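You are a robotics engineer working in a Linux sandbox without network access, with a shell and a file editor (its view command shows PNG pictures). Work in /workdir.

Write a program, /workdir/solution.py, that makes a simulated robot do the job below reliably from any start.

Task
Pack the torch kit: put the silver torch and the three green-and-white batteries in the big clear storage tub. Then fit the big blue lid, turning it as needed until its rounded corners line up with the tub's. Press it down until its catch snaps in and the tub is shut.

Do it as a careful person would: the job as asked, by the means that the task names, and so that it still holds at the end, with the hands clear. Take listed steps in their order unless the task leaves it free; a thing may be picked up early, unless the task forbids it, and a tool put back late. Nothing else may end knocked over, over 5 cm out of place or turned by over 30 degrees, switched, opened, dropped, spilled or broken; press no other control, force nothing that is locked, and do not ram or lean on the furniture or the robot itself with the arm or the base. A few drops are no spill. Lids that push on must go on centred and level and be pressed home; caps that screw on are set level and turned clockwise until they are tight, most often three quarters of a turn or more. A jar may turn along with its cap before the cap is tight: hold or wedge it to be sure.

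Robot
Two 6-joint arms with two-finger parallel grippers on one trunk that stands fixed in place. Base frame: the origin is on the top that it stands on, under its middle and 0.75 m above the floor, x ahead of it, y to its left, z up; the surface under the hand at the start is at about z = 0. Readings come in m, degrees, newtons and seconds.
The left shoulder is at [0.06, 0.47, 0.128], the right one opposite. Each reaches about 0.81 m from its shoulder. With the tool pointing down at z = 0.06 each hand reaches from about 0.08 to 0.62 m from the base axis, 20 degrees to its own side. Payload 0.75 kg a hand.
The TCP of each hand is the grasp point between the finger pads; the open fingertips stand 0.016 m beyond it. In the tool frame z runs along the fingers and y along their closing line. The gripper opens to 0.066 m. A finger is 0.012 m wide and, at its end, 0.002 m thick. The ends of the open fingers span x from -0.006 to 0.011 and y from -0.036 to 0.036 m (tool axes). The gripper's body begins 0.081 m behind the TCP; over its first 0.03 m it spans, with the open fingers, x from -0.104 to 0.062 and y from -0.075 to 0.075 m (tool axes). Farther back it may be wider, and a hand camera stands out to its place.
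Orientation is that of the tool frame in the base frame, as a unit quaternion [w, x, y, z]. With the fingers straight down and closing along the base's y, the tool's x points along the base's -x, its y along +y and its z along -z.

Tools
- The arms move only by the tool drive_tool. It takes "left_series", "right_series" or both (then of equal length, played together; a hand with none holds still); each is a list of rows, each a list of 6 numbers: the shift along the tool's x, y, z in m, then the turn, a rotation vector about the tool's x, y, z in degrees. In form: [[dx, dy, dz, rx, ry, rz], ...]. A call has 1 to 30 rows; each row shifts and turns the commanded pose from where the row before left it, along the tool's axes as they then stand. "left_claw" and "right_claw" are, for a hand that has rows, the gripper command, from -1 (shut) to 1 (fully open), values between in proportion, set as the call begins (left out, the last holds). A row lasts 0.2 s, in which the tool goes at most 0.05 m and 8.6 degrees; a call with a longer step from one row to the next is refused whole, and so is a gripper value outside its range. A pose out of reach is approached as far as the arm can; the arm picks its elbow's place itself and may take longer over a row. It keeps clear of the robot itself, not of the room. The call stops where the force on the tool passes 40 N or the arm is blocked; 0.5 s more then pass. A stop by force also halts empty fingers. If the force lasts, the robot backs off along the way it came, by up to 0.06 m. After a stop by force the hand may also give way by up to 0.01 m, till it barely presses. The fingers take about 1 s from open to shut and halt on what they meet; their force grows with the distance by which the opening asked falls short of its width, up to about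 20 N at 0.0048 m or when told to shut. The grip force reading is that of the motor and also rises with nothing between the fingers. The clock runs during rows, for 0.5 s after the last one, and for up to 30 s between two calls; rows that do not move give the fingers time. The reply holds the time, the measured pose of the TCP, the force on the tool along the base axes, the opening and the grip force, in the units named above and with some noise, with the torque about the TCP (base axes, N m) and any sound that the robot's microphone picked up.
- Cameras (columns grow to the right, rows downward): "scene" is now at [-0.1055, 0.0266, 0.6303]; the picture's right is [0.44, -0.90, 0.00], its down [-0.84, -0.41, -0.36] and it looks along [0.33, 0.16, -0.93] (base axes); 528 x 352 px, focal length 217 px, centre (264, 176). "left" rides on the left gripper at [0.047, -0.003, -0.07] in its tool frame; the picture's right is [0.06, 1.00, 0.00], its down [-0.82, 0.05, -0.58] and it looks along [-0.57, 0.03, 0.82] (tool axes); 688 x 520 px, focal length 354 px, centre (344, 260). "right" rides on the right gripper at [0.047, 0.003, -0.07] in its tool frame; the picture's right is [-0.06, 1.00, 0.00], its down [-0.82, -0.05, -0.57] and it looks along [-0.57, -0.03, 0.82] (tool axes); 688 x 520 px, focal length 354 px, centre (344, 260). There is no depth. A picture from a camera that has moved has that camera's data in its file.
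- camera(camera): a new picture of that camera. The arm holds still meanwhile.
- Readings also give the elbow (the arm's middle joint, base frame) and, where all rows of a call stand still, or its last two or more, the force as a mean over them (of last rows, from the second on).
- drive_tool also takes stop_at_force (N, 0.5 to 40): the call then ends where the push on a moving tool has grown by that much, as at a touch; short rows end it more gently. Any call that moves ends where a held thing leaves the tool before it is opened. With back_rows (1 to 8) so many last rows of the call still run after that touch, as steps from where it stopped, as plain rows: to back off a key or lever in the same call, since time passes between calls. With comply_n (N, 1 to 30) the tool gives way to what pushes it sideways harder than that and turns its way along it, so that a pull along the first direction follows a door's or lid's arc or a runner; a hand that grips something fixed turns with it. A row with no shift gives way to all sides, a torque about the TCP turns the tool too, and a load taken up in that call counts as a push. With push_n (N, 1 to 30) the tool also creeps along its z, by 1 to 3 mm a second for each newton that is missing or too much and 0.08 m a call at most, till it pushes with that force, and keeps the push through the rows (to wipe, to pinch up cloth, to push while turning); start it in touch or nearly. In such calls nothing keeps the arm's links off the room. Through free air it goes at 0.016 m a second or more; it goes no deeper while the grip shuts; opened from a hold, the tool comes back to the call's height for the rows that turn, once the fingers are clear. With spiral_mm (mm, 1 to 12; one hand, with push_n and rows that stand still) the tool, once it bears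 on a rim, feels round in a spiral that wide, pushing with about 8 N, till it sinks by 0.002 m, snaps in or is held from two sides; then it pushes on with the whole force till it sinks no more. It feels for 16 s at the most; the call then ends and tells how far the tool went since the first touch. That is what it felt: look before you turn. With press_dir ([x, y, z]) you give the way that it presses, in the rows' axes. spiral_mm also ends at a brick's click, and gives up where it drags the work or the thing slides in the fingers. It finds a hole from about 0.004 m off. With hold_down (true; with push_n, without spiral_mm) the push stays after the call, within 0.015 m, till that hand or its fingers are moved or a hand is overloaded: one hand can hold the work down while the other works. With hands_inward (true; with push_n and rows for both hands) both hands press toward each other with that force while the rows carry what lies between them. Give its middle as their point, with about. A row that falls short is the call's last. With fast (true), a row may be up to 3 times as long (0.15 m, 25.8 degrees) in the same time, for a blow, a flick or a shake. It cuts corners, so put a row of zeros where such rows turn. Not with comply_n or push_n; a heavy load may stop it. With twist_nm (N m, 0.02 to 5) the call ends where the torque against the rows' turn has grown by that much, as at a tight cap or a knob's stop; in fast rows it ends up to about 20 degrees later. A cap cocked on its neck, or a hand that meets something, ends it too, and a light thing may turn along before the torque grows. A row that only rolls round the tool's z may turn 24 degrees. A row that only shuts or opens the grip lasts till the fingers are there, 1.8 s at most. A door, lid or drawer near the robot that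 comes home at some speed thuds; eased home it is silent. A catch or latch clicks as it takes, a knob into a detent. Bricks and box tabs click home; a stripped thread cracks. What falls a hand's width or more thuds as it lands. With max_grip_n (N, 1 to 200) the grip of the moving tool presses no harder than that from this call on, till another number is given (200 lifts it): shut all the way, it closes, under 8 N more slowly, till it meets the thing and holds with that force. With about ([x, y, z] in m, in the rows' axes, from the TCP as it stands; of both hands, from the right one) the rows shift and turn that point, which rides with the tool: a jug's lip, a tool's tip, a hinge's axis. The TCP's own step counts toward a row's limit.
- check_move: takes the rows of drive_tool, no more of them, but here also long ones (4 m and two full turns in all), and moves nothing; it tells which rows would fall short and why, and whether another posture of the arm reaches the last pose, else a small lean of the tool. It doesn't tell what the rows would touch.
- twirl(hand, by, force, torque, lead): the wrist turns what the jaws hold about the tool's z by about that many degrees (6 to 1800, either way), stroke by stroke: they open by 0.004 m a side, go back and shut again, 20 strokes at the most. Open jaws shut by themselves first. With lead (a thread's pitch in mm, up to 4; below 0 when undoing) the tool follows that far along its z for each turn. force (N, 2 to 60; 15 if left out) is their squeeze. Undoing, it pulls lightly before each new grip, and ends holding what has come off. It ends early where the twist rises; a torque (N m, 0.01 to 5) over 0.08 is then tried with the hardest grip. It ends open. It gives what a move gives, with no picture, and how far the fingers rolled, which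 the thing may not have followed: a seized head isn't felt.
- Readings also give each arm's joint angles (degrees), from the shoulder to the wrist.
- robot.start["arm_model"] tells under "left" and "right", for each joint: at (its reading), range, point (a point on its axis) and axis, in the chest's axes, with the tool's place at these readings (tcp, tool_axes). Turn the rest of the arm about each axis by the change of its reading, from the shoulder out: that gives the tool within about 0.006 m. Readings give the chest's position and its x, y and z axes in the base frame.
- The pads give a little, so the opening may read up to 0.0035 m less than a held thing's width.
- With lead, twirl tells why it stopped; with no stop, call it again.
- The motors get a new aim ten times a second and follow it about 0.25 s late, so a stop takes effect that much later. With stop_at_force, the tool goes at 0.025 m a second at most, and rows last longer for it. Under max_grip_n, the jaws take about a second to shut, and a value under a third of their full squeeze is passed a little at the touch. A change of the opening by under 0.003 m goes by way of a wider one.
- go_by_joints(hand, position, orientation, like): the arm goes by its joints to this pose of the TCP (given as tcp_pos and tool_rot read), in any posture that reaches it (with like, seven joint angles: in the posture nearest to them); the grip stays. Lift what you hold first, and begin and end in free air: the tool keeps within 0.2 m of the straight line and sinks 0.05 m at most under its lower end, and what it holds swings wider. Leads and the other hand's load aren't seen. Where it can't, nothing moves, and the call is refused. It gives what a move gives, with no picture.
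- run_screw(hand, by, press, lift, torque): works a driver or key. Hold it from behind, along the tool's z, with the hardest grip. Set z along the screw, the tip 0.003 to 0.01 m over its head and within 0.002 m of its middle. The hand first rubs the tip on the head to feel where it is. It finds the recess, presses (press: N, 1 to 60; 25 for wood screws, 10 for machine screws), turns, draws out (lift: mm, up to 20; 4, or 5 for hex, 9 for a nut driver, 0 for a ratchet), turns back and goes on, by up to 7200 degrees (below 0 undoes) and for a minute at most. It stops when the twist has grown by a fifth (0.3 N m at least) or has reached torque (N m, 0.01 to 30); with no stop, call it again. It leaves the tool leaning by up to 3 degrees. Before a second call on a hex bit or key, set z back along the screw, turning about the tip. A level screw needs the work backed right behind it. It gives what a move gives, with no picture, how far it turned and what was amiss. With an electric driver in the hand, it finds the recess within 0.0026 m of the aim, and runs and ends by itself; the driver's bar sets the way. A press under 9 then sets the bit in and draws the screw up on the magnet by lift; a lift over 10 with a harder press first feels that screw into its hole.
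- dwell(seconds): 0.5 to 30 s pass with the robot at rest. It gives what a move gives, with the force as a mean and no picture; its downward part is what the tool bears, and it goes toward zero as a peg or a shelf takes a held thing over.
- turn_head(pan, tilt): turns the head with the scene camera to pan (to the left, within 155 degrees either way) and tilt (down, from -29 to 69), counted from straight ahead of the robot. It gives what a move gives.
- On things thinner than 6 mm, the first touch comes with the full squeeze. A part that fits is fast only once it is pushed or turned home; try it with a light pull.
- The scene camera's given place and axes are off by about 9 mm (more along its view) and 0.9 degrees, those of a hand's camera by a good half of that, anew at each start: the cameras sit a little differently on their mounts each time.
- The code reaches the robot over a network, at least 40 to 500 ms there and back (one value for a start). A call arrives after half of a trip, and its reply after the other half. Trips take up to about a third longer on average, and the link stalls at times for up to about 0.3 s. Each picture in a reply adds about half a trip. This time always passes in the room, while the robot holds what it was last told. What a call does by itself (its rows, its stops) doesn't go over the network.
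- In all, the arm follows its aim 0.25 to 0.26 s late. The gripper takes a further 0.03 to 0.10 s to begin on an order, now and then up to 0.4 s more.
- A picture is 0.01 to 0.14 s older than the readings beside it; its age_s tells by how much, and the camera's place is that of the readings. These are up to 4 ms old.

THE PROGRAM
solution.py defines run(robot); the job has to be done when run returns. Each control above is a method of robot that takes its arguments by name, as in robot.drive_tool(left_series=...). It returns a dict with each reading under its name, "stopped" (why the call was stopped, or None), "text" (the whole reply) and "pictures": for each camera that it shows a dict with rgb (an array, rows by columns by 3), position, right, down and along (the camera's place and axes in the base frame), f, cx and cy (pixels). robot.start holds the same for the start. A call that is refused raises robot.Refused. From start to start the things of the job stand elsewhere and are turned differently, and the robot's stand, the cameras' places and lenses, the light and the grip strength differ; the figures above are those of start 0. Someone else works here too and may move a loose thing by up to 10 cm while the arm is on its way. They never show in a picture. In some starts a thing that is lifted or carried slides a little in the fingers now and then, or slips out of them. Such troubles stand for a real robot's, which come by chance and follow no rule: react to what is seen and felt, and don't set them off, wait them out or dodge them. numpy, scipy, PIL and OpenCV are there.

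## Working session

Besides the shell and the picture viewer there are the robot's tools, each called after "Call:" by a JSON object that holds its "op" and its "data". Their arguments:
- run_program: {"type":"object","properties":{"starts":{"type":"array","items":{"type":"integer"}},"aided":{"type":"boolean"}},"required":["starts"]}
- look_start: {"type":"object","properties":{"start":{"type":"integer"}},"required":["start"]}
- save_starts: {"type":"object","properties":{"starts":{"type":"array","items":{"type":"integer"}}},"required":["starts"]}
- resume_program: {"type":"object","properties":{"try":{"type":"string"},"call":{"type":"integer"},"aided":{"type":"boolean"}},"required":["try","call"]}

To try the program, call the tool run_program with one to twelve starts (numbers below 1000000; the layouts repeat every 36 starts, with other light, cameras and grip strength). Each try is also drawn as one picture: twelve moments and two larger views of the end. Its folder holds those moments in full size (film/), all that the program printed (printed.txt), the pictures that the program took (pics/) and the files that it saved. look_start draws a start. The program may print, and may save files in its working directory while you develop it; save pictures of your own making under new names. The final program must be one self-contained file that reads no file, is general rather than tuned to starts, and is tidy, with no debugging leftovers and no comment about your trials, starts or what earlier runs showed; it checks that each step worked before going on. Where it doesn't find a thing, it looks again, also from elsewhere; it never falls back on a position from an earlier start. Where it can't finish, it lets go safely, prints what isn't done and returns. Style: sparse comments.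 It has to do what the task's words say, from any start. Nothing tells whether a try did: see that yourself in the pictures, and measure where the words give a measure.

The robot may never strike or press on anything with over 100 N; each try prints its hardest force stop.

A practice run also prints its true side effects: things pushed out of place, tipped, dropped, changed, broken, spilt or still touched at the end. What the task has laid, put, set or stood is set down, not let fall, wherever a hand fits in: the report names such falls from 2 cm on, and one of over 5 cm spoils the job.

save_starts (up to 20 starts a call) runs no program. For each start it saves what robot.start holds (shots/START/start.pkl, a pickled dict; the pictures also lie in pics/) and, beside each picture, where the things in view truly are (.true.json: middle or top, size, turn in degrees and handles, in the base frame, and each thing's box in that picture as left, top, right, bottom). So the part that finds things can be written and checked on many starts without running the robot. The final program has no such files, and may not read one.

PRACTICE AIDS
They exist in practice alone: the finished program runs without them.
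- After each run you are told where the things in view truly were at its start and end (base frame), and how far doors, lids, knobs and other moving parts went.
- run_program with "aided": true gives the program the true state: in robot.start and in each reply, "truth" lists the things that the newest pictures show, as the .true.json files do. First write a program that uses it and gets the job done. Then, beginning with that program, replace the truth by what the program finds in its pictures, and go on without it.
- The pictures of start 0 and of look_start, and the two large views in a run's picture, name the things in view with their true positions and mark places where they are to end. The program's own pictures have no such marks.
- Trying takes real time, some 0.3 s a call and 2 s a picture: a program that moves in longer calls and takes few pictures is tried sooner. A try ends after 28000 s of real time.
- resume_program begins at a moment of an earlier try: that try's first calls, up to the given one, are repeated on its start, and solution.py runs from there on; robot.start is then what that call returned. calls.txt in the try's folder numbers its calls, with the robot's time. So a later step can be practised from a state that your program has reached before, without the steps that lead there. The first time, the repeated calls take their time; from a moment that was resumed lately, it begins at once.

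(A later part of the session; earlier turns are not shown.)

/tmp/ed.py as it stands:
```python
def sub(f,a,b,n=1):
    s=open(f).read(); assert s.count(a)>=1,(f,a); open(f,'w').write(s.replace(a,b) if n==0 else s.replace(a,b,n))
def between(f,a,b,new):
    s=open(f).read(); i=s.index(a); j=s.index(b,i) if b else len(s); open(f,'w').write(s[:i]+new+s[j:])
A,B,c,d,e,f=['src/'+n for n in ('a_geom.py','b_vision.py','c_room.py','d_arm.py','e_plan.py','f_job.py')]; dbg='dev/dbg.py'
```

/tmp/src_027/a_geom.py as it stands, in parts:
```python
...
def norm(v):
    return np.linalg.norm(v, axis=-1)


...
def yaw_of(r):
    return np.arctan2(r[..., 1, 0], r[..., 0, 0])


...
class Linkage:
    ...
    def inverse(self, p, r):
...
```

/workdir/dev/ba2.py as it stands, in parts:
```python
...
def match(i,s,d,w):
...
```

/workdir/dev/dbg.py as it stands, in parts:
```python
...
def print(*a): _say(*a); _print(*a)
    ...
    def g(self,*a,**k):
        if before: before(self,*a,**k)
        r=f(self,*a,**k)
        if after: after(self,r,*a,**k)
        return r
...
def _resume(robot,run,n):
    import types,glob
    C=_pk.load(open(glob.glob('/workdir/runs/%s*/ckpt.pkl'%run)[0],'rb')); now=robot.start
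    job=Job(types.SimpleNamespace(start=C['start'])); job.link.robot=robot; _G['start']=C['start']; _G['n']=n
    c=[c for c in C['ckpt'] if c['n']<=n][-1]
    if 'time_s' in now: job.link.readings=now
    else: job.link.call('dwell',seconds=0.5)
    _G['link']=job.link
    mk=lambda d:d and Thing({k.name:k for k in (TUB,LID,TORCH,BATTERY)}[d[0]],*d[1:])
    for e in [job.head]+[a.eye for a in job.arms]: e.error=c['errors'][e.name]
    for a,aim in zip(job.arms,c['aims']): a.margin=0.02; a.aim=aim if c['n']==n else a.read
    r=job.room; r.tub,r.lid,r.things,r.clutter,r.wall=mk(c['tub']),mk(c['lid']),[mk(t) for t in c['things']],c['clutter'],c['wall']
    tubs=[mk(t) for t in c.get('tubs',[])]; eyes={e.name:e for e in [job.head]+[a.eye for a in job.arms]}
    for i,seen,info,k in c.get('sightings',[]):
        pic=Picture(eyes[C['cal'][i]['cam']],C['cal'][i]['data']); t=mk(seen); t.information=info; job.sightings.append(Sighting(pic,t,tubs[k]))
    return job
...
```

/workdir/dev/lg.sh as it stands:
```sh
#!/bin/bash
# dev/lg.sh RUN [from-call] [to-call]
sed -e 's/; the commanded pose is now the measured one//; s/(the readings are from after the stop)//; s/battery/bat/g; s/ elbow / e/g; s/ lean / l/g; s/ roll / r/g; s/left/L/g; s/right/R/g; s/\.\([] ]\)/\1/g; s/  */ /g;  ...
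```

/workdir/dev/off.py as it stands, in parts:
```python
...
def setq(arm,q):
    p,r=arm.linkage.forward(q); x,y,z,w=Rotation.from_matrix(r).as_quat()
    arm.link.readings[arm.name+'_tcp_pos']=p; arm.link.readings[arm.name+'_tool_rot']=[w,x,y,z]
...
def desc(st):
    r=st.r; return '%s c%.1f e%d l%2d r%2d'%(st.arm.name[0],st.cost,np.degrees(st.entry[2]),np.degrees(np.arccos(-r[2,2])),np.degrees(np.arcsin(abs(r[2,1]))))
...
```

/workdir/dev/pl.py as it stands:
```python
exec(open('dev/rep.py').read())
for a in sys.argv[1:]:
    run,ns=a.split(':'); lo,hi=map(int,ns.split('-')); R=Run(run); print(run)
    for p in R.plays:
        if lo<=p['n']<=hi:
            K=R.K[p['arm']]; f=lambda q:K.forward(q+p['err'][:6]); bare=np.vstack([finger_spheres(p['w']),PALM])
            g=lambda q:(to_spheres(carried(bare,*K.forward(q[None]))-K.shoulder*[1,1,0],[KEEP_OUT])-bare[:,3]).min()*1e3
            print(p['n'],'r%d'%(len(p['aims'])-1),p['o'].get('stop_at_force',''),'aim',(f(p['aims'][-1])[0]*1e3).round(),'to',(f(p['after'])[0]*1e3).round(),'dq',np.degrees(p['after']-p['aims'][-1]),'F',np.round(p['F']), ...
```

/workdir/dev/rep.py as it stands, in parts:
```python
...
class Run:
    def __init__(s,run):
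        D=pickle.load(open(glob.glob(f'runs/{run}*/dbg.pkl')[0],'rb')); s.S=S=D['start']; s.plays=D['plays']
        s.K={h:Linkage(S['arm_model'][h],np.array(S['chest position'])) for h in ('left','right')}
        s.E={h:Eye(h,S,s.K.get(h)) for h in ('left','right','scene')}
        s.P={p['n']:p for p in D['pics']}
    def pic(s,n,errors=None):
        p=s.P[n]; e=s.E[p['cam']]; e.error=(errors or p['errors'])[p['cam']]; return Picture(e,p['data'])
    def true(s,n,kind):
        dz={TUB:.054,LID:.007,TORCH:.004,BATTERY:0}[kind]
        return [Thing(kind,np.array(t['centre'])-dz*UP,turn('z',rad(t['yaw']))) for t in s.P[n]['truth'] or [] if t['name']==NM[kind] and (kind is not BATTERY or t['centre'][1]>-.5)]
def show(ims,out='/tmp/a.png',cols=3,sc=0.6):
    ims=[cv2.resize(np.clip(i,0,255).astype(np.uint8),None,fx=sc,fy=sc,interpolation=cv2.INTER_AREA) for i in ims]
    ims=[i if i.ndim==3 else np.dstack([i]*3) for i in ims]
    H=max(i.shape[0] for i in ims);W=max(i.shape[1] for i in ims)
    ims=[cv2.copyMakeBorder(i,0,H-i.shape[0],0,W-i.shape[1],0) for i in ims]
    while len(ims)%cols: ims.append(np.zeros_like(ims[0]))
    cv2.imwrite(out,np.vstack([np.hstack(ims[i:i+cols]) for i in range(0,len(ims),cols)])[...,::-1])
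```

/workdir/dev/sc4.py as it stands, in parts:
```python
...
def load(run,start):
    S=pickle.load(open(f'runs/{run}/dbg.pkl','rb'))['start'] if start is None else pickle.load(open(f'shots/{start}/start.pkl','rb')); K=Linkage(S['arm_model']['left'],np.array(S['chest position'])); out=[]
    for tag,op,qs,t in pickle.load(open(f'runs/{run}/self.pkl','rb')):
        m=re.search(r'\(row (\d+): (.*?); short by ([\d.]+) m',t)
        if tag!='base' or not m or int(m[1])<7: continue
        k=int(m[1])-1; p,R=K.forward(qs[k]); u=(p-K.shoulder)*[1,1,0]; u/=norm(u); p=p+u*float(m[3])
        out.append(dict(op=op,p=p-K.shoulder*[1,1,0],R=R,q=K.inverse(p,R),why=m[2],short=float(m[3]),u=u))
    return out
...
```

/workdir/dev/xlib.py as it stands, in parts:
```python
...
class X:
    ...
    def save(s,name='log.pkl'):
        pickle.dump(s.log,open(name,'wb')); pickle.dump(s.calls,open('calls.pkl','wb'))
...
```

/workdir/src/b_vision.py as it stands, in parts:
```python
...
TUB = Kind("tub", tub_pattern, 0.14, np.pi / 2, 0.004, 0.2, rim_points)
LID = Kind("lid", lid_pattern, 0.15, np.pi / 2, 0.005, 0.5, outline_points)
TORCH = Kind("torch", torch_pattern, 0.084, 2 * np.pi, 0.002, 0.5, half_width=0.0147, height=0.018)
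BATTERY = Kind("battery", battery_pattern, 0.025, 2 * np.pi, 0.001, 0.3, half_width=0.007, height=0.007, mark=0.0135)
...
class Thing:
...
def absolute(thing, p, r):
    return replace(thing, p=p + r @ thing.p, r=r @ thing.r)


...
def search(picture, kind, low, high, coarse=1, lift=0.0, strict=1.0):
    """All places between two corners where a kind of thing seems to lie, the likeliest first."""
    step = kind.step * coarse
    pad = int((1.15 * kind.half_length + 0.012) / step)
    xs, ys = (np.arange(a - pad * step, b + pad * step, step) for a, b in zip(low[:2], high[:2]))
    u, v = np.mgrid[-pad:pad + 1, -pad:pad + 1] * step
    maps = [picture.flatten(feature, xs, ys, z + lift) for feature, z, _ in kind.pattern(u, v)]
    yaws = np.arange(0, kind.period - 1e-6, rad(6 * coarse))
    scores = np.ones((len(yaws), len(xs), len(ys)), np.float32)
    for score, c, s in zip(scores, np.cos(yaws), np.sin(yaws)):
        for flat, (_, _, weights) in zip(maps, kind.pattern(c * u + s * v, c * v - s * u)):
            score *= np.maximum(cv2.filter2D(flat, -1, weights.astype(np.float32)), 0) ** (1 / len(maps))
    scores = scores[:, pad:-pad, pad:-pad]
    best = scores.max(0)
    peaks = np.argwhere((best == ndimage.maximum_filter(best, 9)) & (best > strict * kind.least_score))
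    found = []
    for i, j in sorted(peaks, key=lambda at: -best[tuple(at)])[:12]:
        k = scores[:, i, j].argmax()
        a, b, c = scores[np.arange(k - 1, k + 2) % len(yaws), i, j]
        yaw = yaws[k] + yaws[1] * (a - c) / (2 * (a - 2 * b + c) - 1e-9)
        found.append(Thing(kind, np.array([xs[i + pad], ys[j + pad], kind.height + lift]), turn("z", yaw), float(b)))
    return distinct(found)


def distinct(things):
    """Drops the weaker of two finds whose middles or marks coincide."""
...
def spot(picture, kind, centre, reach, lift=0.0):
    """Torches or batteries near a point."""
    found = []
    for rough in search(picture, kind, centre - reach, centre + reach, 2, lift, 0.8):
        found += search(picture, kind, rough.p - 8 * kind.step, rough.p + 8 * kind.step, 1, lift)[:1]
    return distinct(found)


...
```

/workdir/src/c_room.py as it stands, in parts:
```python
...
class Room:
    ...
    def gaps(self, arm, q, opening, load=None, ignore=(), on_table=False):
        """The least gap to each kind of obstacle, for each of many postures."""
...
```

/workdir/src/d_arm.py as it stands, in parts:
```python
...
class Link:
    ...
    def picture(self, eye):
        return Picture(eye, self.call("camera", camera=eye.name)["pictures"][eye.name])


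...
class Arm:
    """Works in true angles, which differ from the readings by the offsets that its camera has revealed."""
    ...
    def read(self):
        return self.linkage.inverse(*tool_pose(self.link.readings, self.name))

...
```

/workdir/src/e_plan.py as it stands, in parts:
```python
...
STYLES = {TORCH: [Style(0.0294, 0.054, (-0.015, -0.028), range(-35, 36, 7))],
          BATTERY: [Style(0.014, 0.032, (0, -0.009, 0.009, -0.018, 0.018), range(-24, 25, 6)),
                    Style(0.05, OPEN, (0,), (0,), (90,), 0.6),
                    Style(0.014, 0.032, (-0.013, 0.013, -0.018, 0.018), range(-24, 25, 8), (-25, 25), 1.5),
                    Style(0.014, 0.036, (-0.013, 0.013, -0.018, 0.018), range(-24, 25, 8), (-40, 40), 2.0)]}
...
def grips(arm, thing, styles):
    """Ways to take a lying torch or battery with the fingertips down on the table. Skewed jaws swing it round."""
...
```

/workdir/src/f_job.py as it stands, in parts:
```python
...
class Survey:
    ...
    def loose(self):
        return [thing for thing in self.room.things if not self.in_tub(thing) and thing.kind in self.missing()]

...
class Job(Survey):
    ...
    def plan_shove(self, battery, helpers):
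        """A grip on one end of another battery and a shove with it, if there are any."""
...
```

Call:
{"op": "run_program", "data": {"starts": [0,1,4,5,11,13,35,25], "aided": true}}

```text
start 0: the program ran to its end; ended at 359 s after 157 calls; force stops 0; side effects: none; picture: runs/028_start0/film.png
truly, at the start (base frame, m): torch middle [0.141, 0.281, 0.022], turned 89.0 degrees; clear storage tub middle [0.247, 0.041, 0.054], turned -93.0 degrees; battery middle [0.058, 0.32, 0.007], turned -109.0 degrees; battery middle [0.225, 0.232, 0.007], turned 167.0 degrees; battery middle [0.156, 0.462, 0.007], turned 139.0 degrees; surface spray bottle trigger middle [0.294, 0.57, 0.18], turned to -0.0 degrees (shut 0.0, open 20.0); surface spray bottle middle [0.325, 0.57, 0.112], turned 0.0 degrees; blue tub lid middle [0.173, -0.27, 0.007], turned -90.0 degrees; eraser middle [0.223, 0.4, 0.006], turned -90.0 degrees; gift box lid middle [0.26, 0.77, 0.087], turned -84.0 degrees; gift box middle [0.26, 0.77, 0.039], turned -84.0 degrees
truly, at the end (base frame, m): torch middle [0.242, 0.04, 0.026], turned 40.0 degrees; clear storage tub middle [0.251, 0.042, 0.054], turned -92.0 degrees; battery middle [0.289, 0.006, 0.011], turned 153.0 degrees; battery middle [0.225, 0.232, 0.007], turned 167.0 degrees; battery middle [0.156, 0.462, 0.007], turned 139.0 degrees; eraser middle [0.223, 0.4, 0.006], turned -90.0 degrees; surface spray bottle trigger middle [0.294, 0.57, 0.18], turned to -0.0 degrees (shut 0.0, open 20.0); surface spray bottle middle [0.325, 0.57, 0.112], turned 0.0 degrees; battery middle [0.344, -0.588, 0.011], turned -90.0 degrees; blue tub lid middle [0.173, -0.27, 0.007], turned -90.0 degrees; pink battery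 box lid middle [0.37, -0.61, 0.028], turned to -0.0 degrees (shut 0.0, open 110.0); pink battery box middle [0.37, -0.61, 0.011], turned -90.0 degrees; battery middle [0.396, -0.598, 0.011], turned -89.0 degrees; battery middle [0.369, -0.635, 0.011], turned -93.0 degrees; gift box lid middle [0.26, 0.77, 0.087], turned -84.0 degrees; gift box middle [0.26, 0.77, 0.039], turned -84.0 degrees
truly, parts that move: surface spray bottle trigger turns from 0 (shut) to 20 (open) degrees: -0 at the start, -0 to -0 on the way, -0 at the end; pink battery box lid turns from 0 (shut) to 110 (open) degrees: -0 at the start, -0 to -0 on the way, -0 at the end
Setback: no way to move the battery
Setback: no way to move the battery
Setback: no way to move the battery
Setback: no way to move the battery
Setback: no way to move the battery
Setback: no way to move the battery
Setback: no way to move the battery
Setback: no way to move the battery
too many setbacks

start 1: the program ran to its end; ended at 376 s after 162 calls; force stops 1, the hardest at 40 N; side effects: none; picture: runs/028_start1/film.png
truly, at the start (base frame, m): torch middle [0.231, 0.256, 0.022], turned -16.0 degrees; clear storage tub middle [0.191, 0.07, 0.054], turned -90.0 degrees; battery middle [0.047, 0.389, 0.007], turned 8.0 degrees; battery middle [0.309, 0.468, 0.007], turned -41.0 degrees; battery middle [0.184, 0.393, 0.007], turned 54.0 degrees; blue tub lid middle [0.191, -0.22, 0.007], turned -90.0 degrees; eraser middle [0.241, 0.45, 0.006], turned -90.0 degrees
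truly, at the end (base frame, m): torch middle [0.204, 0.085, 0.026], turned -139.0 degrees; clear storage tub middle [0.191, 0.07, 0.054], turned -90.0 degrees; battery middle [0.047, 0.389, 0.007], turned 8.0 degrees; battery middle [0.309, 0.468, 0.007], turned -41.0 degrees; battery middle [0.215, 0.039, 0.011], turned -135.0 degrees; eraser middle [0.241, 0.45, 0.006], turned -90.0 degrees; battery middle [0.345, -0.538, 0.011], turned -90.0 degrees; pink battery box lid middle [0.37, -0.559, 0.028], turned to -0.0 degrees (shut 0.0, open 110.0); pink battery box middle [0.37, -0.559, 0.011], turned -90.0 degrees; battery middle [0.369, -0.585, 0.011], turned -93.0 degrees; battery middle [0.396, -0.548, 0.011], turned -89.0 degrees; blue tub lid middle [0.191, -0.22, 0.007], turned -90.0 degrees; surface spray bottle middle [0.325, 0.62, 0.112], turned 0.0 degrees
truly, parts that move: pink battery box lid turns from 0 (shut) to 110 (open) degrees: -0 at the start, -0 to -0 on the way, -0 at the end; surface spray bottle trigger turns from 0 (shut) to 20 (open) degrees: -0 at the start, -0 to -0 on the way, -0 at the end
Setback: stopped in row 3 (left hand): the force on the tool passed its limit at 40 N (the readings are from after the stop); the commanded pose is now the measured one
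Setback: no way to move the battery
Setback: no way to move the battery
Setback: no way to move the battery
Setback: no way to move the battery
Setback: no way to move the battery
Setback: no way to move the battery
Setback: no way to move the battery
too many setbacks

start 4: the program ran to its end; ended at 887 s after 412 calls; force stops 0; side effects: none; picture: runs/028_start4/film.png
truly, at the start (base frame, m): torch middle [0.174, 0.22, 0.022], turned -90.0 degrees; clear storage tub middle [0.184, 0.02, 0.054], turned -90.0 degrees; battery middle [0.074, 0.186, 0.007], turned -155.0 degrees; battery middle [0.253, 0.333, 0.007], turned -20.0 degrees; battery middle [-0.001, 0.387, 0.007], turned 116.0 degrees; surface spray bottle trigger middle [0.294, 0.57, 0.18], turned to -0.0 degrees (shut 0.0, open 20.0); surface spray bottle middle [0.325, 0.57, 0.112], turned 0.0 degrees; blue tub lid middle [0.184, -0.27, 0.007], turned -90.0 degrees; eraser middle [0.234, 0.4, 0.006], turned -90.0 degrees; gift box lid middle [0.26, 0.77, 0.087], turned -84.0 degrees; gift box middle [0.26, 0.77, 0.039], turned -84.0 degrees
truly, at the end (base frame, m): torch middle [0.19, 0.024, 0.026], turned -130.0 degrees; clear storage tub middle [0.181, 0.025, 0.054], turned -90.0 degrees; battery middle [0.127, 0.048, 0.011], turned -32.0 degrees; battery middle [0.157, 0.074, 0.011], turned 118.0 degrees; surface spray bottle trigger middle [0.294, 0.57, 0.18], turned to -0.0 degrees (shut 0.0, open 20.0); surface spray bottle middle [0.325, 0.57, 0.112], turned 0.0 degrees; eraser middle [0.234, 0.4, 0.006], turned -90.0 degrees; battery middle [0.345, -0.588, 0.011], turned -90.0 degrees; pink battery box lid middle [0.37, -0.609, 0.028], turned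 to -0.0 degrees (shut 0.0, open 110.0); pink battery box middle [0.37, -0.609, 0.011], turned -90.0 degrees; gift box lid middle [0.26, 0.77, 0.087], turned -84.0 degrees; battery middle [0.369, -0.635, 0.011], turned -93.0 degrees; battery middle [0.396, -0.598, 0.011], turned -89.0 degrees; gift box middle [0.26, 0.77, 0.039], turned -84.0 degrees
truly, parts that move: surface spray bottle trigger turns from 0 (shut) to 20 (open) degrees: -0 at the start, -0 to -0 on the way, -0 at the end; pink battery box lid turns from 0 (shut) to 110 (open) degrees: -0 at the start, -0 to -0 on the way, -0 at the end
Setback: the lid is not seen in the hand
The tub is shut.

start 5: the program ran to its end; ended at 666 s after 286 calls; force stops 0; side effects: none; picture: runs/028_start5/film.png
truly, at the start (base frame, m): torch middle [0.25, 0.284, 0.022], turned 63.0 degrees; clear storage tub middle [0.24, 0.062, 0.054], turned -90.0 degrees; battery middle [0.096, 0.374, 0.007], turned 59.0 degrees; battery middle [0.145, 0.337, 0.007], turned -82.0 degrees; battery middle [0.16, 0.449, 0.007], turned 52.0 degrees; surface spray bottle trigger middle [0.244, 0.57, 0.18], turned to -0.0 degrees (shut 0.0, open 20.0); surface spray bottle middle [0.275, 0.57, 0.112], turned 0.0 degrees; gift box lid middle [0.21, 0.77, 0.087], turned -84.0 degrees; pink battery box lid middle [0.32, -0.609, 0.028], turned to -0.0 degrees (shut 0.0, open 110.0); battery middle [0.295, -0.588, 0.011], turned -90.0 degrees; battery middle [0.319, -0.635, 0.011], turned -93.0 degrees; gift box middle [0.21, 0.77, 0.039], turned -84.0 degrees; pink battery box middle [0.32, -0.609, 0.011], turned -90.0 degrees; battery middle [0.346, -0.598, 0.011], turned -89.0 degrees; eraser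 middle [0.29, 0.442, 0.006], turned -90.0 degrees
truly, at the end (base frame, m): torch middle [0.239, 0.055, 0.026], turned 137.0 degrees; clear storage tub middle [0.237, 0.057, 0.054], turned -90.0 degrees; battery middle [0.205, 0.004, 0.011], turned -127.0 degrees; battery middle [0.145, 0.338, 0.007], turned -78.0 degrees; battery middle [0.16, 0.449, 0.007], turned 52.0 degrees; eraser middle [0.29, 0.442, 0.006], turned -90.0 degrees; surface spray bottle trigger middle [0.244, 0.57, 0.18], turned to -0.0 degrees (shut 0.0, open 20.0); surface spray bottle middle [0.275, 0.57, 0.112], turned 0.0 degrees; battery middle [0.295, -0.588, 0.011], turned -90.0 degrees; pink battery box lid middle [0.32, -0.609, 0.028], turned to -0.0 degrees (shut 0.0, open 110.0); pink battery box middle [0.32, -0.609, 0.011], turned -90.0 degrees; battery middle [0.346, -0.598, 0.011], turned -89.0 degrees; battery middle [0.319, -0.635, 0.011], turned -93.0 degrees; blue tub lid middle [0.24, -0.228, 0.007], turned -90.0 degrees; gift box lid middle [0.21, 0.77, 0.087], turned -84.0 degrees; gift box middle [0.21, 0.77, 0.039], turned -84.0 degrees
truly, parts that move: surface spray bottle trigger turns from 0 (shut) to 20 (open) degrees: -0 at the start, -0 to -0 on the way, -0 at the end; pink battery box lid turns from 0 (shut) to 110 (open) degrees: -0 at the start, -0 to -0 on the way, -0 at the end
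Setback: no way to move the battery
Setback: no way to move the battery
Setback: no way to move the battery
Setback: no way to move the battery
Setback: no way to move the battery
Setback: no way to move the battery
Setback: no way to move the battery
Setback: no way to move the battery
too many setbacks

start 11: the program ran to its end; ended at 743 s after 337 calls; force stops 0; side effects: none; picture: runs/028_start11/film.png
truly, at the start (base frame, m): torch middle [0.19, 0.288, 0.022], turned -15.0 degrees; clear storage tub middle [0.223, 0.107, 0.054], turned 180.0 degrees; battery middle [0.14, 0.388, 0.007], turned 37.0 degrees; battery middle [0.341, 0.261, 0.007], turned -6.0 degrees; battery middle [0.264, 0.434, 0.007], turned -53.0 degrees; blue tub lid middle [0.29, -0.232, 0.007], turned -90.0 degrees; eraser middle [0.34, 0.438, 0.006], turned -90.0 degrees
truly, at the end (base frame, m): clear storage tub middle [0.222, 0.1, 0.054], turned -180.0 degrees; surface spray bottle trigger middle [0.294, 0.57, 0.18], turned to -0.0 degrees (shut 0.0, open 20.0); surface spray bottle middle [0.325, 0.57, 0.112], turned 0.0 degrees; eraser middle [0.34, 0.438, 0.006], turned -90.0 degrees; battery middle [0.344, -0.588, 0.011], turned -90.0 degrees; pink battery box lid middle [0.37, -0.61, 0.028], turned to -0.0 degrees (shut 0.0, open 110.0); pink battery box middle [0.37, -0.61, 0.011], turned -90.0 degrees; battery middle [0.396, -0.598, 0.011], turned -89.0 degrees; battery middle [0.369, -0.635, 0.011], turned -93.0 degrees; gift box lid middle [0.26, 0.77, 0.087], turned -84.0 degrees; gift box middle [0.26, 0.77, 0.039], turned -84.0 degrees; blue tub lid middle [0.222, 0.1, 0.106], turned -91.0 degrees
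truly, parts that move: surface spray bottle trigger turns from 0 (shut) to 20 (open) degrees: -0 at the start, -0 to -0 on the way, -0 at the end; pink battery box lid turns from 0 (shut) to 110 (open) degrees: -0 at the start, -0 to -0 on the way, -0 at the end
The tub is shut.

start 13: the program ran to its end; ended at 856 s after 393 calls; force stops 0; side effects: none; picture: runs/028_start13/film.png
truly, at the start (base frame, m): torch middle [0.173, 0.197, 0.022], turned 13.0 degrees; clear storage tub middle [0.185, 0.02, 0.054], turned -90.0 degrees; battery middle [0.041, 0.272, 0.007], turned 18.0 degrees; battery middle [0.153, 0.427, 0.007], turned 67.0 degrees; battery middle [0.282, 0.308, 0.007], turned -100.0 degrees; surface spray bottle trigger middle [0.294, 0.57, 0.18], turned to -0.0 degrees (shut 0.0, open 20.0); surface spray bottle middle [0.325, 0.57, 0.112], turned 0.0 degrees; blue tub lid middle [0.185, -0.27, 0.007], turned -90.0 degrees; eraser middle [0.235, 0.4, 0.006], turned -90.0 degrees; gift box lid middle [0.26, 0.77, 0.087], turned -84.0 degrees; gift box middle [0.26, 0.77, 0.039], turned -84.0 degrees
truly, at the end (base frame, m): torch middle [0.18, 0.018, 0.026], turned 134.0 degrees; clear storage tub middle [0.18, 0.024, 0.054], turned -91.0 degrees; battery middle [0.218, 0.077, 0.011], turned -7.0 degrees; surface spray bottle trigger middle [0.294, 0.57, 0.18], turned to -0.0 degrees (shut 0.0, open 20.0); surface spray bottle middle [0.325, 0.57, 0.112], turned 0.0 degrees; eraser middle [0.235, 0.4, 0.006], turned -90.0 degrees; battery middle [0.344, -0.588, 0.011], turned -90.0 degrees; pink battery box lid middle [0.37, -0.61, 0.028], turned to -0.0 degrees (shut 0.0, open 110.0); pink battery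 box middle [0.37, -0.61, 0.011], turned -90.0 degrees; gift box lid middle [0.26, 0.77, 0.087], turned -84.0 degrees; battery middle [0.396, -0.598, 0.011], turned -89.0 degrees; battery middle [0.369, -0.635, 0.011], turned -93.0 degrees; gift box middle [0.26, 0.77, 0.039], turned -84.0 degrees
truly, parts that move: surface spray bottle trigger turns from 0 (shut) to 20 (open) degrees: -0 at the start, -0 to -0 on the way, -0 at the end; pink battery box lid turns from 0 (shut) to 110 (open) degrees: -0 at the start, -0 to -0 on the way, -0 at the end
Setback: stopped in row 7 (right hand): the held thing left the tool; the commanded pose is now the measured one
The tub is shut.

start 35: the program ran to its end; ended at 720 s after 309 calls; force stops 0; side effects: none; picture: runs/028_start35/film.png
truly, at the start (base frame, m): torch middle [0.279, 0.219, 0.022], turned 23.0 degrees; clear storage tub middle [0.203, 0.02, 0.054], turned -90.0 degrees; battery middle [0.125, 0.225, 0.007], turned 78.0 degrees; battery middle [0.154, 0.421, 0.007], turned 37.0 degrees; battery middle [0.081, 0.384, 0.007], turned -94.0 degrees; surface spray bottle trigger middle [0.244, 0.57, 0.18], turned to -0.0 degrees (shut 0.0, open 20.0); surface spray bottle middle [0.275, 0.57, 0.112], turned 0.0 degrees; gift box lid middle [0.21, 0.77, 0.087], turned -84.0 degrees; blue tub lid middle [0.203, -0.27, 0.007], turned -90.0 degrees; gift box middle [0.21, 0.77, 0.039], turned -84.0 degrees; eraser middle [0.253, 0.4, 0.006], turned -90.0 degrees
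truly, at the end (base frame, m): torch middle [0.201, 0.012, 0.026], turned 140.0 degrees; clear storage tub middle [0.203, 0.02, 0.054], turned -90.0 degrees; battery middle [0.122, 0.222, 0.007], turned 76.0 degrees; battery middle [0.18, -0.032, 0.011], turned 65.0 degrees; battery middle [0.077, 0.397, 0.007], turned -103.0 degrees; eraser middle [0.253, 0.4, 0.006], turned -90.0 degrees; surface spray bottle trigger middle [0.244, 0.57, 0.18], turned to -0.0 degrees (shut 0.0, open 20.0); surface spray bottle middle [0.275, 0.57, 0.112], turned 0.0 degrees; battery middle [0.295, -0.588, 0.011], turned -90.0 degrees; pink battery box lid middle [0.32, -0.609, 0.028], turned to -0.0 degrees (shut 0.0, open 110.0); pink battery box middle [0.32, -0.609, 0.011], turned -90.0 degrees; battery middle [0.346, -0.598, 0.011], turned -89.0 degrees; blue tub lid middle [0.203, -0.27, 0.007], turned -90.0 degrees; battery middle [0.319, -0.635, 0.011], turned -93.0 degrees
truly, parts that move: surface spray bottle trigger turns from 0 (shut) to 20 (open) degrees: -0 at the start, -0 to -0 on the way, -0 at the end; pink battery box lid turns from 0 (shut) to 110 (open) degrees: -0 at the start, -0 to -0 on the way, -0 at the end
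Setback: the fingers did not get to the battery
Setback: stopped in row 3 (left hand): the held thing left the tool; the commanded pose is now the measured one
Setback: no way to move the battery
Setback: no way to move the battery
Setback: no way to move the battery
Setback: no way to move the battery
Setback: no way to move the battery
Setback: no way to move the battery
too many setbacks

start 25: the program ran to its end; ended at 880 s after 380 calls; force stops 0; side effects: none; picture: runs/028_start25/film.png
truly, at the start (base frame, m): torch middle [0.312, 0.293, 0.022], turned -8.0 degrees; clear storage tub middle [0.282, 0.068, 0.054], turned -95.0 degrees; battery middle [0.186, 0.5, 0.007], turned -20.0 degrees; battery middle [0.3, 0.38, 0.007], turned 145.0 degrees; battery middle [0.147, 0.41, 0.007], turned 29.0 degrees; blue tub lid middle [0.29, -0.203, 0.007], turned -90.0 degrees
truly, at the end (base frame, m): torch middle [0.273, 0.057, 0.026], turned 40.0 degrees; clear storage tub middle [0.282, 0.063, 0.054], turned -95.0 degrees; battery middle [0.224, 0.099, 0.011], turned 42.0 degrees; surface spray bottle trigger middle [0.294, 0.57, 0.18], turned to -0.0 degrees (shut 0.0, open 20.0); surface spray bottle middle [0.325, 0.57, 0.112], turned 0.0 degrees; eraser middle [0.34, 0.467, 0.006], turned -90.0 degrees; battery middle [0.345, -0.588, 0.011], turned -90.0 degrees; pink battery box lid middle [0.37, -0.609, 0.028], turned to -0.0 degrees (shut 0.0, open 110.0); pink battery box middle [0.37, -0.609, 0.011], turned -90.0 degrees; gift box lid middle [0.26, 0.77, 0.087], turned -84.0 degrees; battery middle [0.396, -0.598, 0.011], turned -89.0 degrees; battery middle [0.369, -0.635, 0.011], turned -93.0 degrees;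 gift box middle [0.26, 0.77, 0.039], turned -84.0 degrees
truly, parts that move: pink battery box lid turns from 0 (shut) to 110 (open) degrees: -0 at the start, -0 to -0 on the way, -0 at the end; surface spray bottle trigger turns from 0 (shut) to 20 (open) degrees: -0 at the start, -0 to -0 on the way, -0 at the end
The tub is shut.
```

```bash
cd /workdir && sed -i 's#runs/$1\*/log.txt#runs/$1/log.txt#' dev/lg.sh && sed -i "s#runs/{run}\*/dbg.pkl#runs/{run}/dbg.pkl#" dev/rep.py && sed -i "s#runs/%s\*/ckpt.pkl#runs/%s/ckpt.pkl#" dev/dbg.py; for s in 0 1 5 35; do echo == $s; W=165 dev/lg.sh 028_start$s 84 | grep -v 'laid\|stock\|no way to move' | head -19; done
```

```text
== 0
[221 #85] see l bat at [155 468 7] err [-1 6 0] yaw -0.4 sc 0.59 el 49
[221 #85] shove None
[231 #91] see l bat at [156 468 7] err [0 6 0] yaw -0.1 sc 0.58 el 51
[231 #91] shove None
[242 #97] see l bat at [156 467 7] err [0 5 0] yaw -0.7 sc 0.59 el 55
[242 #97] shove None
[254 #103] see l bat at [58 322 7] err [0 2 0] yaw 3.7 sc 0.61 el 52
[258 #105] grip L e128 c0.3 l14 r0 w 0.014 0.032 place L e63 c0.4 l14 r3 [288.1 6.6 21.5]
[269 #108] see l bat at [60 321 7] err [1.8 0.8 0 ] yaw 0.8 sc 0.73 el 86
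[291 #121] took w 0.0130 from-plan [0.2 1.1 -0.2] bat at [56 313 56] err [2.9 1.8 -0.2] yaw -0.4 sc 0.61
[328 #137] see l bat at [156 467 7] err [0 5 -0] yaw -0.3 sc 0.59 el 54
[328 #137] shove None
[335 #142] see l bat at [156 467 7] err [0 5 0] yaw -0.7 sc 0.59 el 55
[335 #142] shove None
[343 #147] see l bat at [156 467 7] err [0 5 0] yaw -0.7 sc 0.59 el 56
[343 #147] shove None
[351 #152] see l bat at [156 466 7] err [0 4 -0] yaw -0.8 sc 0.60 el 58
[351 #152] shove None
[359 #157] see l bat at [155 468 7] err [-1 6 0] yaw -0.2 sc 0.58 el 50
== 1
[212 #85] took w 0.0280 from-plan [0.2 -0.1 2.3] torch at [240 268 67] err [13.5 -3 2.1] yaw -0.3 sc 0.75
[251 #101] see l bat at [44 391 7] err [-3 2 0] yaw 1.0 sc 0.72 el 60
[251 #101] shove None
[260 #106] see l bat at [44 392 7] err [-3 3 0] yaw -0.6 sc 0.74 el 56
[260 #106] shove None
[268 #111] see l bat at [44 392 7] err [-3 3 0] yaw -0.0 sc 0.74 el 55
[268 #111] shove None
[278 #116] see l bat at [184 398 7] err [0 5 0] yaw -1.4 sc 0.84 el 55
[278 #117] grip L e123 c0.9 l21 r0 w 0.05 0.066 place L e73 c0.2 l8 r0 [222.7 32 21.7]
[286 #120] see l bat at [183 395 7] err [-0.6 2 0 ] yaw -0.2 sc 0.84 el 86
[307 #131] took w 0.0493 from-plan [-3.1 -0.6 -0.6] bat at [197 386 55] err [-3 2.2 0 ] yaw -0.6 sc 0.84
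[351 #147] see l bat at [44 392 7] err [-3 3 0] yaw -0.3 sc 0.76 el 53
[351 #147] shove None
[358 #152] see l bat at [45 392 7] err [-2 3 0] yaw -0.2 sc 0.75 el 56
[358 #152] shove None
[367 #157] see l bat at [44 391 7] err [-3 2 0] yaw 0.1 sc 0.72 el 58
[367 #157] shove None
[375 #162] see l bat at [44 391 7] err [-3 2 0] yaw 0.6 sc 0.71 el 59
[375 #162] shove None
== 5
[249 #87] see l bat at [95 379 7] err [-1 5 0] yaw 0.4 sc 0.76 el 50
[257 #94] grip L e123 c5.2 l36 r24 w 0.014 0.036 place L e56 c1.1 l19 r0 [273.3 74.4 33 ]
[267 #98] shove ('L e119 c0.4 l21 r0', 'L e125 c2.4 l27 r18', array([74., 331., 20]), array([105., 10., 0]))
[271 #101] see l bat at [143 341 7] err [-2 4 0] yaw 2.6 sc 0.81 el 59
[283 #105] see l bat at [95 377 7] err [-0.9 3.1 0 ] yaw 0.5 sc 0.76 el 62
[291 #109] shove ('L e124 c0.1 l14 r0', 'L e126 c2.8 l22 r18', array([58., 327., 20]), array([59., -27., 0]))
[295 #112] see l bat at [143 341 7] err [-2 4 0] yaw 1.9 sc 0.79 el 55
[318 #125] took w 0.0125 from-plan [0.5 1.2 1.6] bat at [144 331 57] err [-2.1 5.1 1.7] yaw 0.5 sc 0.81
[361 #145] see l bat at [160 451 7] err [0 2 0] yaw -1.8 sc 0.69 el 63
[361 #145] shove None
[369 #150] see l bat at [161 452 7] err [1 3 0] yaw -1.5 sc 0.69 el 62
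[369 #150] shove None
[377 #155] see l bat at [160 451 7] err [0 2 0] yaw -1.7 sc 0.70 el 64
[377 #155] shove None
[386 #159] see l bat at [115 372 7] err [-1.4 1 0 ] yaw -1.5 sc 0.76 el 80
[391 #164] grip L e121 c6.4 l41 r24 w 0.014 0.032 place L e63 c0.9 l28 r0 [275.6 98.9 29.2]
[402 #168] shove ('L e130 c0.2 l7 r0', 'L e128 c0.9 l7 r0', array([110., 317., 17]), array([82., 21., 0]))
[406 #171] see l bat at [143 337 7] err [-1.5 -0.6 0 ] yaw 1.8 sc 0.82 el 86
[420 #175] see l bat at [114 371 7] err [-1.5 0.1 0 ] yaw -1.5 sc 0.73 el 85
== 35
[234 #88] see l bat at [83 387 7] err [2 3 0] yaw -0.5 sc 0.75 el 60
[238 #90] grip L e112 c8.5 l53 r24 w 0.014 0.032 place L e78 c2.5 l33 r7 [181.4 -1.2 39.6]
[238 #90] shove None
[247 #93] see l bat at [82 388 7] err [1 3.9 0 ] yaw -0.0 sc 0.72 el 57
[252 #95] grip L e110 c10.1 l59 r24 w 0.014 0.032 place L e84 c2.2 l32 r1 [173.7 -10.4 46 ]
[265 #99] see l bat at [83 387 7] err [1.5 3.4 -0 ] yaw 0.0 sc 0.70 el 13
[278 #106] Setback: the fingers did not get to the bat
[296 #112] see l bat at [84 386 7] err [2.5 2.4 0 ] yaw -1.3 sc 0.76 el 59
[299 #114] grip L e112 c8.4 l53 r24 w 0.014 0.032 place L e76 c1.9 l28 r3 [191.7 -11.4 43.2]
[299 #114] shove None
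[309 #117] see l bat at [82 387 7] err [0.6 3.1 0 ] yaw 0.1 sc 0.70 el 55
[313 #119] grip L e112 c8.7 l53 r24 w 0.014 0.032 place L e83 c1.5 l30 r3 [181.6 -4 41.7]
[322 #122] see l bat at [84 387 7] err [2.6 3.1 -0 ] yaw -1.1 sc 0.72 el 20
[341 #133] drive trouble stopped in row 3 (L hand): the held thing L the tool aim [-57.9 25 110.2 -5.9 98.6 -156.2] read [-59.7 24.6 124.6 -7.6 84.7 -155 ] rows 12 p
[341 #133] Setback: stopped in row 3 (L hand): the held thing L the tool
[356 #139] see l bat at [78 400 7] err [1.1 3.4 0 ] yaw 0.6 sc 0.49 el 52
[356 #139] shove None
[367 #145] see l bat at [79 399 7] err [2.1 2.4 0 ] yaw -1.2 sc 0.49 el 60
[367 #145] shove None
```

```bash
cd /workdir && cat > /tmp/t.py <<'E'
exec(open('dev/rep.py').read())
import re
rows=[]
for s in (0,1,4,5,11,13,25,35):
    run='028_start%d'%s; R=Run(run)
    for l in open('runs/%s/log.txt'%run):
        m=re.match(r'\[ *\d+ #(\d+)\]  see (\w) battery at \[(.*?)\] err \[(.*?)\]',l)
        if m:
            n=int(m[1]); p=np.array(m[3].split(),float)/1e3; pic=R.pic(n); t=min(R.true(n,BATTERY),key=lambda t:norm(t.p-p))
            F=spot(pic,BATTERY,t.p,0.015)
            if not F: continue
            err=F[0].p-t.p; ray=t.p-pic.position; ray/=norm(ray); a,b=t.r[:,0],t.r[:,1]
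            rows.append([s,ray@a,ray@b,ray[2],err@a,err@b,*err[:2],*a[:2],*b[:2],*t.p[:2]])
D=np.array(rows); np.save('/tmp/D.npy',D); print(len(D))
ra,rb,rz=D[:,1:4].T; steep=rz<-.5
for s in sorted(set(D[:,0])): k=(D[:,0]==s)&(rz<-.95); print(s,k.sum(),(D[k,6:8]*1e3).round(0).tolist())
k=steep; S=sorted(set(D[:,0]))
X=np.zeros((2*k.sum(),4+2*len(S))); y=np.r_[D[k,4],D[k,5]]; n=k.sum()
X[:n,0]=(ra/np.sqrt(1-ra**2))[k]; X[n:,1]=(rb/-rz)[k]; X[:n,2]=1; X[n:,3]=1
for i,s in enumerate(S):
    m=D[k,0]==s
    X[:n,4+2*i:6+2*i]=D[k,8:10]*m[:,None]; X[n:,4+2*i:6+2*i]=D[k,10:12]*m[:,None]
c=np.linalg.lstsq(X,y,rcond=None)[0]; print(c*1e3,'res',np.std(y-X@c)*1e3,np.std(y)*1e3)
print((D[~steep][:,[0,1,2,3,4,5]]*[1,100,100,100,1e3,1e3]).round())
E
python /tmp/t.py
```

```text
120
0.0 1 [[2.0, 1.0]]
1.0 1 [[-1.0, 2.0]]
4.0 8 [[3.0, 0.0], [-2.0, -2.0], [1.0, 4.0], [-2.0, -2.0], [-2.0, -2.0], [1.0, 4.0], [2.0, 0.0], [2.0, -2.0]]
5.0 5 [[-2.0, 1.0], [-2.0, -1.0], [-1.0, 0.0], [-1.0, -1.0], [-3.0, 0.0]]
11.0 3 [[10.0, -1.0], [8.0, -1.0], [10.0, -2.0]]
13.0 5 [[6.0, 0.0], [5.0, -1.0], [4.0, -1.0], [2.0, -2.0], [4.0, -2.0]]
25.0 7 [[4.0, 2.0], [4.0, 0.0], [6.0, 0.0], [3.0, 0.0], [4.0, 1.0], [4.0, 0.0], [4.0, 3.0]]
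35.0 4 [[3.0, 1.0], [2.0, 0.0], [1.0, 1.0], [2.0, 0.0]]
[ 6.6  2.9  0.2  0.1  3.1  2.  -1.4  1.2 -0.5 -0.4 -1.2 -0.   9.2 -2.2  4.1 -0.5  4.2  0.4  2.3 -0.3] res 1.022898847308759 3.434664770542528
[[ 35. -96.  12. -24.  -6.   6.]
 [ 35. -79. -50. -35. -17.  -6.]]
```

```bash
cd /workdir && cat > /tmp/e3.py <<'E'
exec(open('/tmp/ed.py').read())
sub(B,'''    return distinct(found)


def wall_in''','''    return distinct([on_axis(thing, picture) if kind.mark else thing for thing in found])


def on_axis(battery, picture):
    """The colours of a battery are seen on its upper side, which stands above its axis."""
    along, across, down = (battery.p - picture.position) @ battery.r
    slant = np.clip([along / np.hypot(across, down), across / -down, 0], -1.5, 1.5)
    return replace(battery, p=battery.p - battery.r @ (slant * [0.0066, 0.0029, 0]))


def wall_in''')
E
python /tmp/e3.py; cat > dev/ck.py <<'E'
exec(open('dev/off.py').read().split("if __name__")[0])
import types
def from_ckpt(run,n):
    C=pickle.load(open('runs/%s/ckpt.pkl'%run,'rb')); job=Job(types.SimpleNamespace(start=dict(C['start'])))
    c=[c for c in C['ckpt'] if c['n']<=n][-1]
    mk=lambda d:d and Thing({k.name:k for k in (TUB,LID,TORCH,BATTERY)}[d[0]],*d[1:])
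    for e in [job.head]+[a.eye for a in job.arms]: e.error=c['errors'][e.name]
    for a,aim in zip(job.arms,c['aims']): a.margin=0.02; setq(a,aim); a.reaches=lambda *a:True
    r=job.room; r.tub,r.lid,r.things,r.clutter,r.wall=mk(c['tub']),mk(c['lid']),[mk(t) for t in c['things']],c['clutter'],c['wall']
    return job
def gp(x): return ' '.join('%d'%v for v in (x*1e3).round().clip(-99,99))
if __name__=='__main__':
  for a in sys.argv[1:]:
    run,n,x,y=a.split(':'); job=from_ckpt(run,int(n)); L=job.arms[0]; room=job.room; P=np.array([float(x),float(y),7])/1e3
    th=min(room.things,key=lambda t:norm(t.p-P)); th.p=P; print(a,'yaw %d'%np.degrees(yaw_of(th.r)),'err',np.degrees(L.eye.error[:6]).round(1),[(len(c),(c[:,:2].mean(0)*1e3).round()) for c in room.clutter])
    seen=[]; orig=Arm.stations
    def spy(arm,p,r,lead,cost,opening,load=None,ignore=(),keep=120,stroke=0.0):
        if load is not None and len(p):
            for i in np.argsort(cost)[:150:2]:
                sh=np.vstack([np.linspace(0,w[i],5) for w in (lead,stroke)]); g=room.gaps(arm,arm.linkage.inverse(p[i]+sh,r[i]),opening,load,ignore,True).min(0)
                t=absolute(load,p[i],r[i]); u=stroke[i]/norm(stroke[i])
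                seen.append((g.min(),cost[i],gp(g),'lean %d skew %d go %d'%(np.degrees(np.arccos(-r[i][2,2])),np.degrees(np.arccos(min(1,abs(t.r[:,0]@th.r[:,0])))),np.degrees(np.arctan2(u[1],u[0]))),'len %d'%(norm(stroke[i])*1e3)))
        return orig(arm,p,r,lead,cost,opening,load,ignore,keep,stroke)
    Arm.stations=spy; w=job.plan_shove(th,[t for t in job.loose() if t.kind is BATTERY and t is not th]); Arm.stations=orig
    print('  plan',w and (desc(w[0].station),desc(w[1]),(w[1].stroke*1e3).round()))
    for s in sorted(seen,key=lambda s:-s[0])[:3]: print('    c%.1f'%s[1],*s[2:])
    G=sorted(grips(L,th,STYLES[BATTERY]),key=lambda g:g.station.cost)
    if G: g=G[0]; print('  grip',desc(g.station),g.opening,gp(room.gaps(L,L.linkage.inverse(g.station.p,g.station.r)[None],g.opening,None,[th],True)[0]))
E
python dev/ck.py 028_start0:91:158:464 028_start1:106:45:390 028_start5:150:159:449 028_start35:90:83:384 028_start35:145:79:397
```

```text
028_start0:91:158:464 yaw 138 err [-1.3 -0.3  0.2  3.5 -1.3  3.2] [(19, array([219., 403.])), (37, array([318., 569.])), (16, array([224., 402.])), (4, array([311., 573.]))]
  plan None
    c1.3 99 38 -1 67 59 99 6 -5 lean 22 skew 20 go 54 len 85
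    c1.5 49 24 5 64 91 99 6 -5 lean 27 skew 20 go 54 len 105
    c1.5 49 14 12 49 46 99 6 -5 lean 38 skew 20 go 54 len 105
028_start1:106:45:390 yaw 9 err [-0.1 -0.1 -0.1  1.5  1.2 -1.6] [(9, array([243., 449.])), (20, array([325., 604.])), (4, array([316., 623.]))]
  plan None
    c1.9 49 1 -5 68 99 61 -15 56 lean 22 skew 90 go -156 len 105
    c1.4 99 0 -14 68 99 39 -16 96 lean 22 skew 49 go -44 len 85
    c1.5 99 0 -14 68 99 54 -16 99 lean 22 skew 49 go -44 len 65
028_start5:150:159:449 yaw 50 err [ 0.3 -0.4  0.  -1.4  0.3  3.8] [(14, array([292., 446.])), (4, array([270., 567.])), (14, array([290., 442.]))]
  plan ('l c2.4 e120 l21 r 0', 'l c11.5 e126 l27 r18', array([-28., -59.,   0.]))
    c1.2 99 24 -7 64 39 99 -10 -6 lean 27 skew 89 go 50 len 65
    c1.6 99 24 -7 64 28 99 -10 -6 lean 27 skew 89 go 36 len 65
    c1.5 61 17 -5 64 92 79 -10 5 lean 27 skew 89 go 50 len 85
028_start35:90:83:384 yaw -95 err [-0.  -0.3  0.3  0.2 -1.5  1.2] [(19, array([261., 403.])), (4, array([282., 567.])), (17, array([258., 399.])), (4, array([275., 566.]))]
  plan None
    c1.8 14 14 -39 36 37 99 -35 -2 lean 42 skew 90 go -95 len 45
    c1.9 14 14 -39 36 37 99 -35 -3 lean 42 skew 90 go -95 len 85
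    c1.7 19 13 -42 38 36 99 -39 -2 lean 45 skew 89 go -95 len 65
  grip l c6.4 e116 l47 r24 0.032 99 38 4 16 99 62 20 15
028_start35:145:79:397 yaw -102 err [ 0.  -0.2  0.3  0.2 -1.4  1.2] [(19, array([261., 403.])), (4, array([282., 567.])), (17, array([258., 399.])), (4, array([275., 566.]))]
  plan None
    c1.9 -1 14 -38 36 40 99 -40 -3 lean 42 skew 90 go -102 len 85
    c1.9 -1 14 -38 36 40 99 -40 -3 lean 42 skew 90 go -102 len 65
    c2.0 -1 14 -38 36 40 90 -40 -3 lean 42 skew 90 go -102 len 105
```

```bash
cd /workdir && python dev/pl.py 028_start35:100-107 028_start35:123-134 | sed 's/\.\([] ]\)/\1/g; s/  */ /g'; cat > /tmp/t.py <<'E'
exec(open('dev/rep.py').read())
R=Run('028_start35')
show([255*(np.array(R.P[n]['data']['rgb']).astype(np.float32)/255)**.5 for n in (117,122)],cols=2,sc=.9)
E
python /tmp/t.py; W=165 dev/lg.sh 028_start5 125 145
```

```text
028_start35
100 r8 20 aim [ 65 319 43] to [ 63 319 38] dq [-0.4 1.8 -0.4 -0.3 0 0.4] F [ -3 -13 -6] w31.8 ko 21/21 
101 r2 aim [ 67 325 36] to [ 65 323 34] dq [-0.1 0.4 -0.4 -0.3 -0.1 -0 ] F [-3 -5 5] w31.8 ko 17/19 
102 r9 20 aim [ 74 346 23] to [ 72 339 24] dq [-0.1 0.4 -1.6 -0.2 1 0.2] F [1 6 2] w31.8 ko 5/10 row 9 (left hand): 
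103 r2 20 aim [ 71 345 25] to [ 72 344 24] dq [ 0 1.4 -0.7 0.1 0.8 -0.1] F [-1 -9 -3] w31.8 ko 5/6 
104 r7 13 aim [ 77 354 15] to [ 72 344 24] dq [-0.8 -0.4 -2.4 -0.6 3.2 0.7] F [1 4 1] w31.8 ko 4/6 row 3 (left hand): 
105 r7 13 aim [ 77 354 15] to [ 72 344 24] dq [-0.5 -0.3 -2.4 -0.6 3.4 0.5] F [0 5 2] w31.8 ko 4/5 row 3 (left hand): 
106 r2 aim [ 72 344 24] to [ 73 344 25] dq [-0 -0.1 0 0.2 0.2 -0.2] F [-0 -0 -1] w31.8 ko 5/5 
028_start35
123 r8 20 aim [110 339 39] to [111 339 39] dq [ 0.3 0.3 -0.2 0 0.3 -0.3] F [ 4 -4 4] w31.5 ko 15/15 
124 r8 20 aim [ 96 353 24] to [ 97 353 24] dq [ 0.2 0.4 -0.3 0 0.3 -0.1] F [10 -8 14] w31.5 ko 5/6 
125 r5 13 aim [ 92 358 16] to [ 97 353 24] dq [ 0.5 -0.6 -1.7 0.3 2.5 -0.5] F [-3 0 5] w31.1 ko 2/6 row 3 (left hand): 
126 r5 13 aim [ 92 358 16] to [ 97 353 24] dq [ 0.5 -0.7 -1.7 0.3 2.5 -0.6] F [ 1 -0 0] w30.9 ko 2/6 row 3 (left hand): 
127 r2 aim [ 97 353 24] to [ 97 353 24] dq [-0.1 0 0 -0 0 0 ] F [ 4 -2 0] w31.4 ko 6/6 
128 r5 aim [ 97 353 24] to [ 96 352 24] dq [-0.4 -0 -0 -0 0.1 0.1] F [ 1 -2 -1] w20.6 ko 7/7 
129 r5 13 aim [ 93 359 16] to [ 95 356 22] dq [ 0 -0.6 -0.9 0.1 1.8 0.3] F [-2 3 0] w20.6 ko 4/4 row 5 (left hand): 
130 r4 13 aim [ 93 359 16] to [ 94 357 21] dq [ 0.4 -0.7 -0.7 -0.2 1.6 0.2] F [ 2 -2 4] w20.2 ko 4/4 row 3 (left hand): 
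131 r2 aim [ 94 357 21] to [ 94 357 21] dq [ 0 -0 -0 0 0 -0] F [ 2 -2 4] w20.2 ko 4/4 
132 r5 aim [ 94 357 21] to [ 94 356 22] dq [-0 -0 -0 -0.1 0.1 0.2] F [-1 0 4] w13.0 ko 5/5 
133 r12 aim [140 305 71] to [100 351 28] dq [ -1.8 -0.5 14.4 -1.7 -13.8 1.2] F [ 2 -4 3] w0.0 ko 54/9 row 3 (left hand): 
[318 #125] took w 0.0125 from-plan [0.5 1.2 1.6] bat at [144 331 57] err [-2.1 5.1 1.7] yaw 0.5 sc 0.81
[352 #141] laid pos-plan [-1.1 0.1 -0 ] l14 F [-2.1, 0.6, 3.4]
[361 #145] see l bat at [160 451 7] err [0 2 0] yaw -1.8 sc 0.69 el 63
[361 #145] shove None
[361 #145] Setback: no way to move the bat
```

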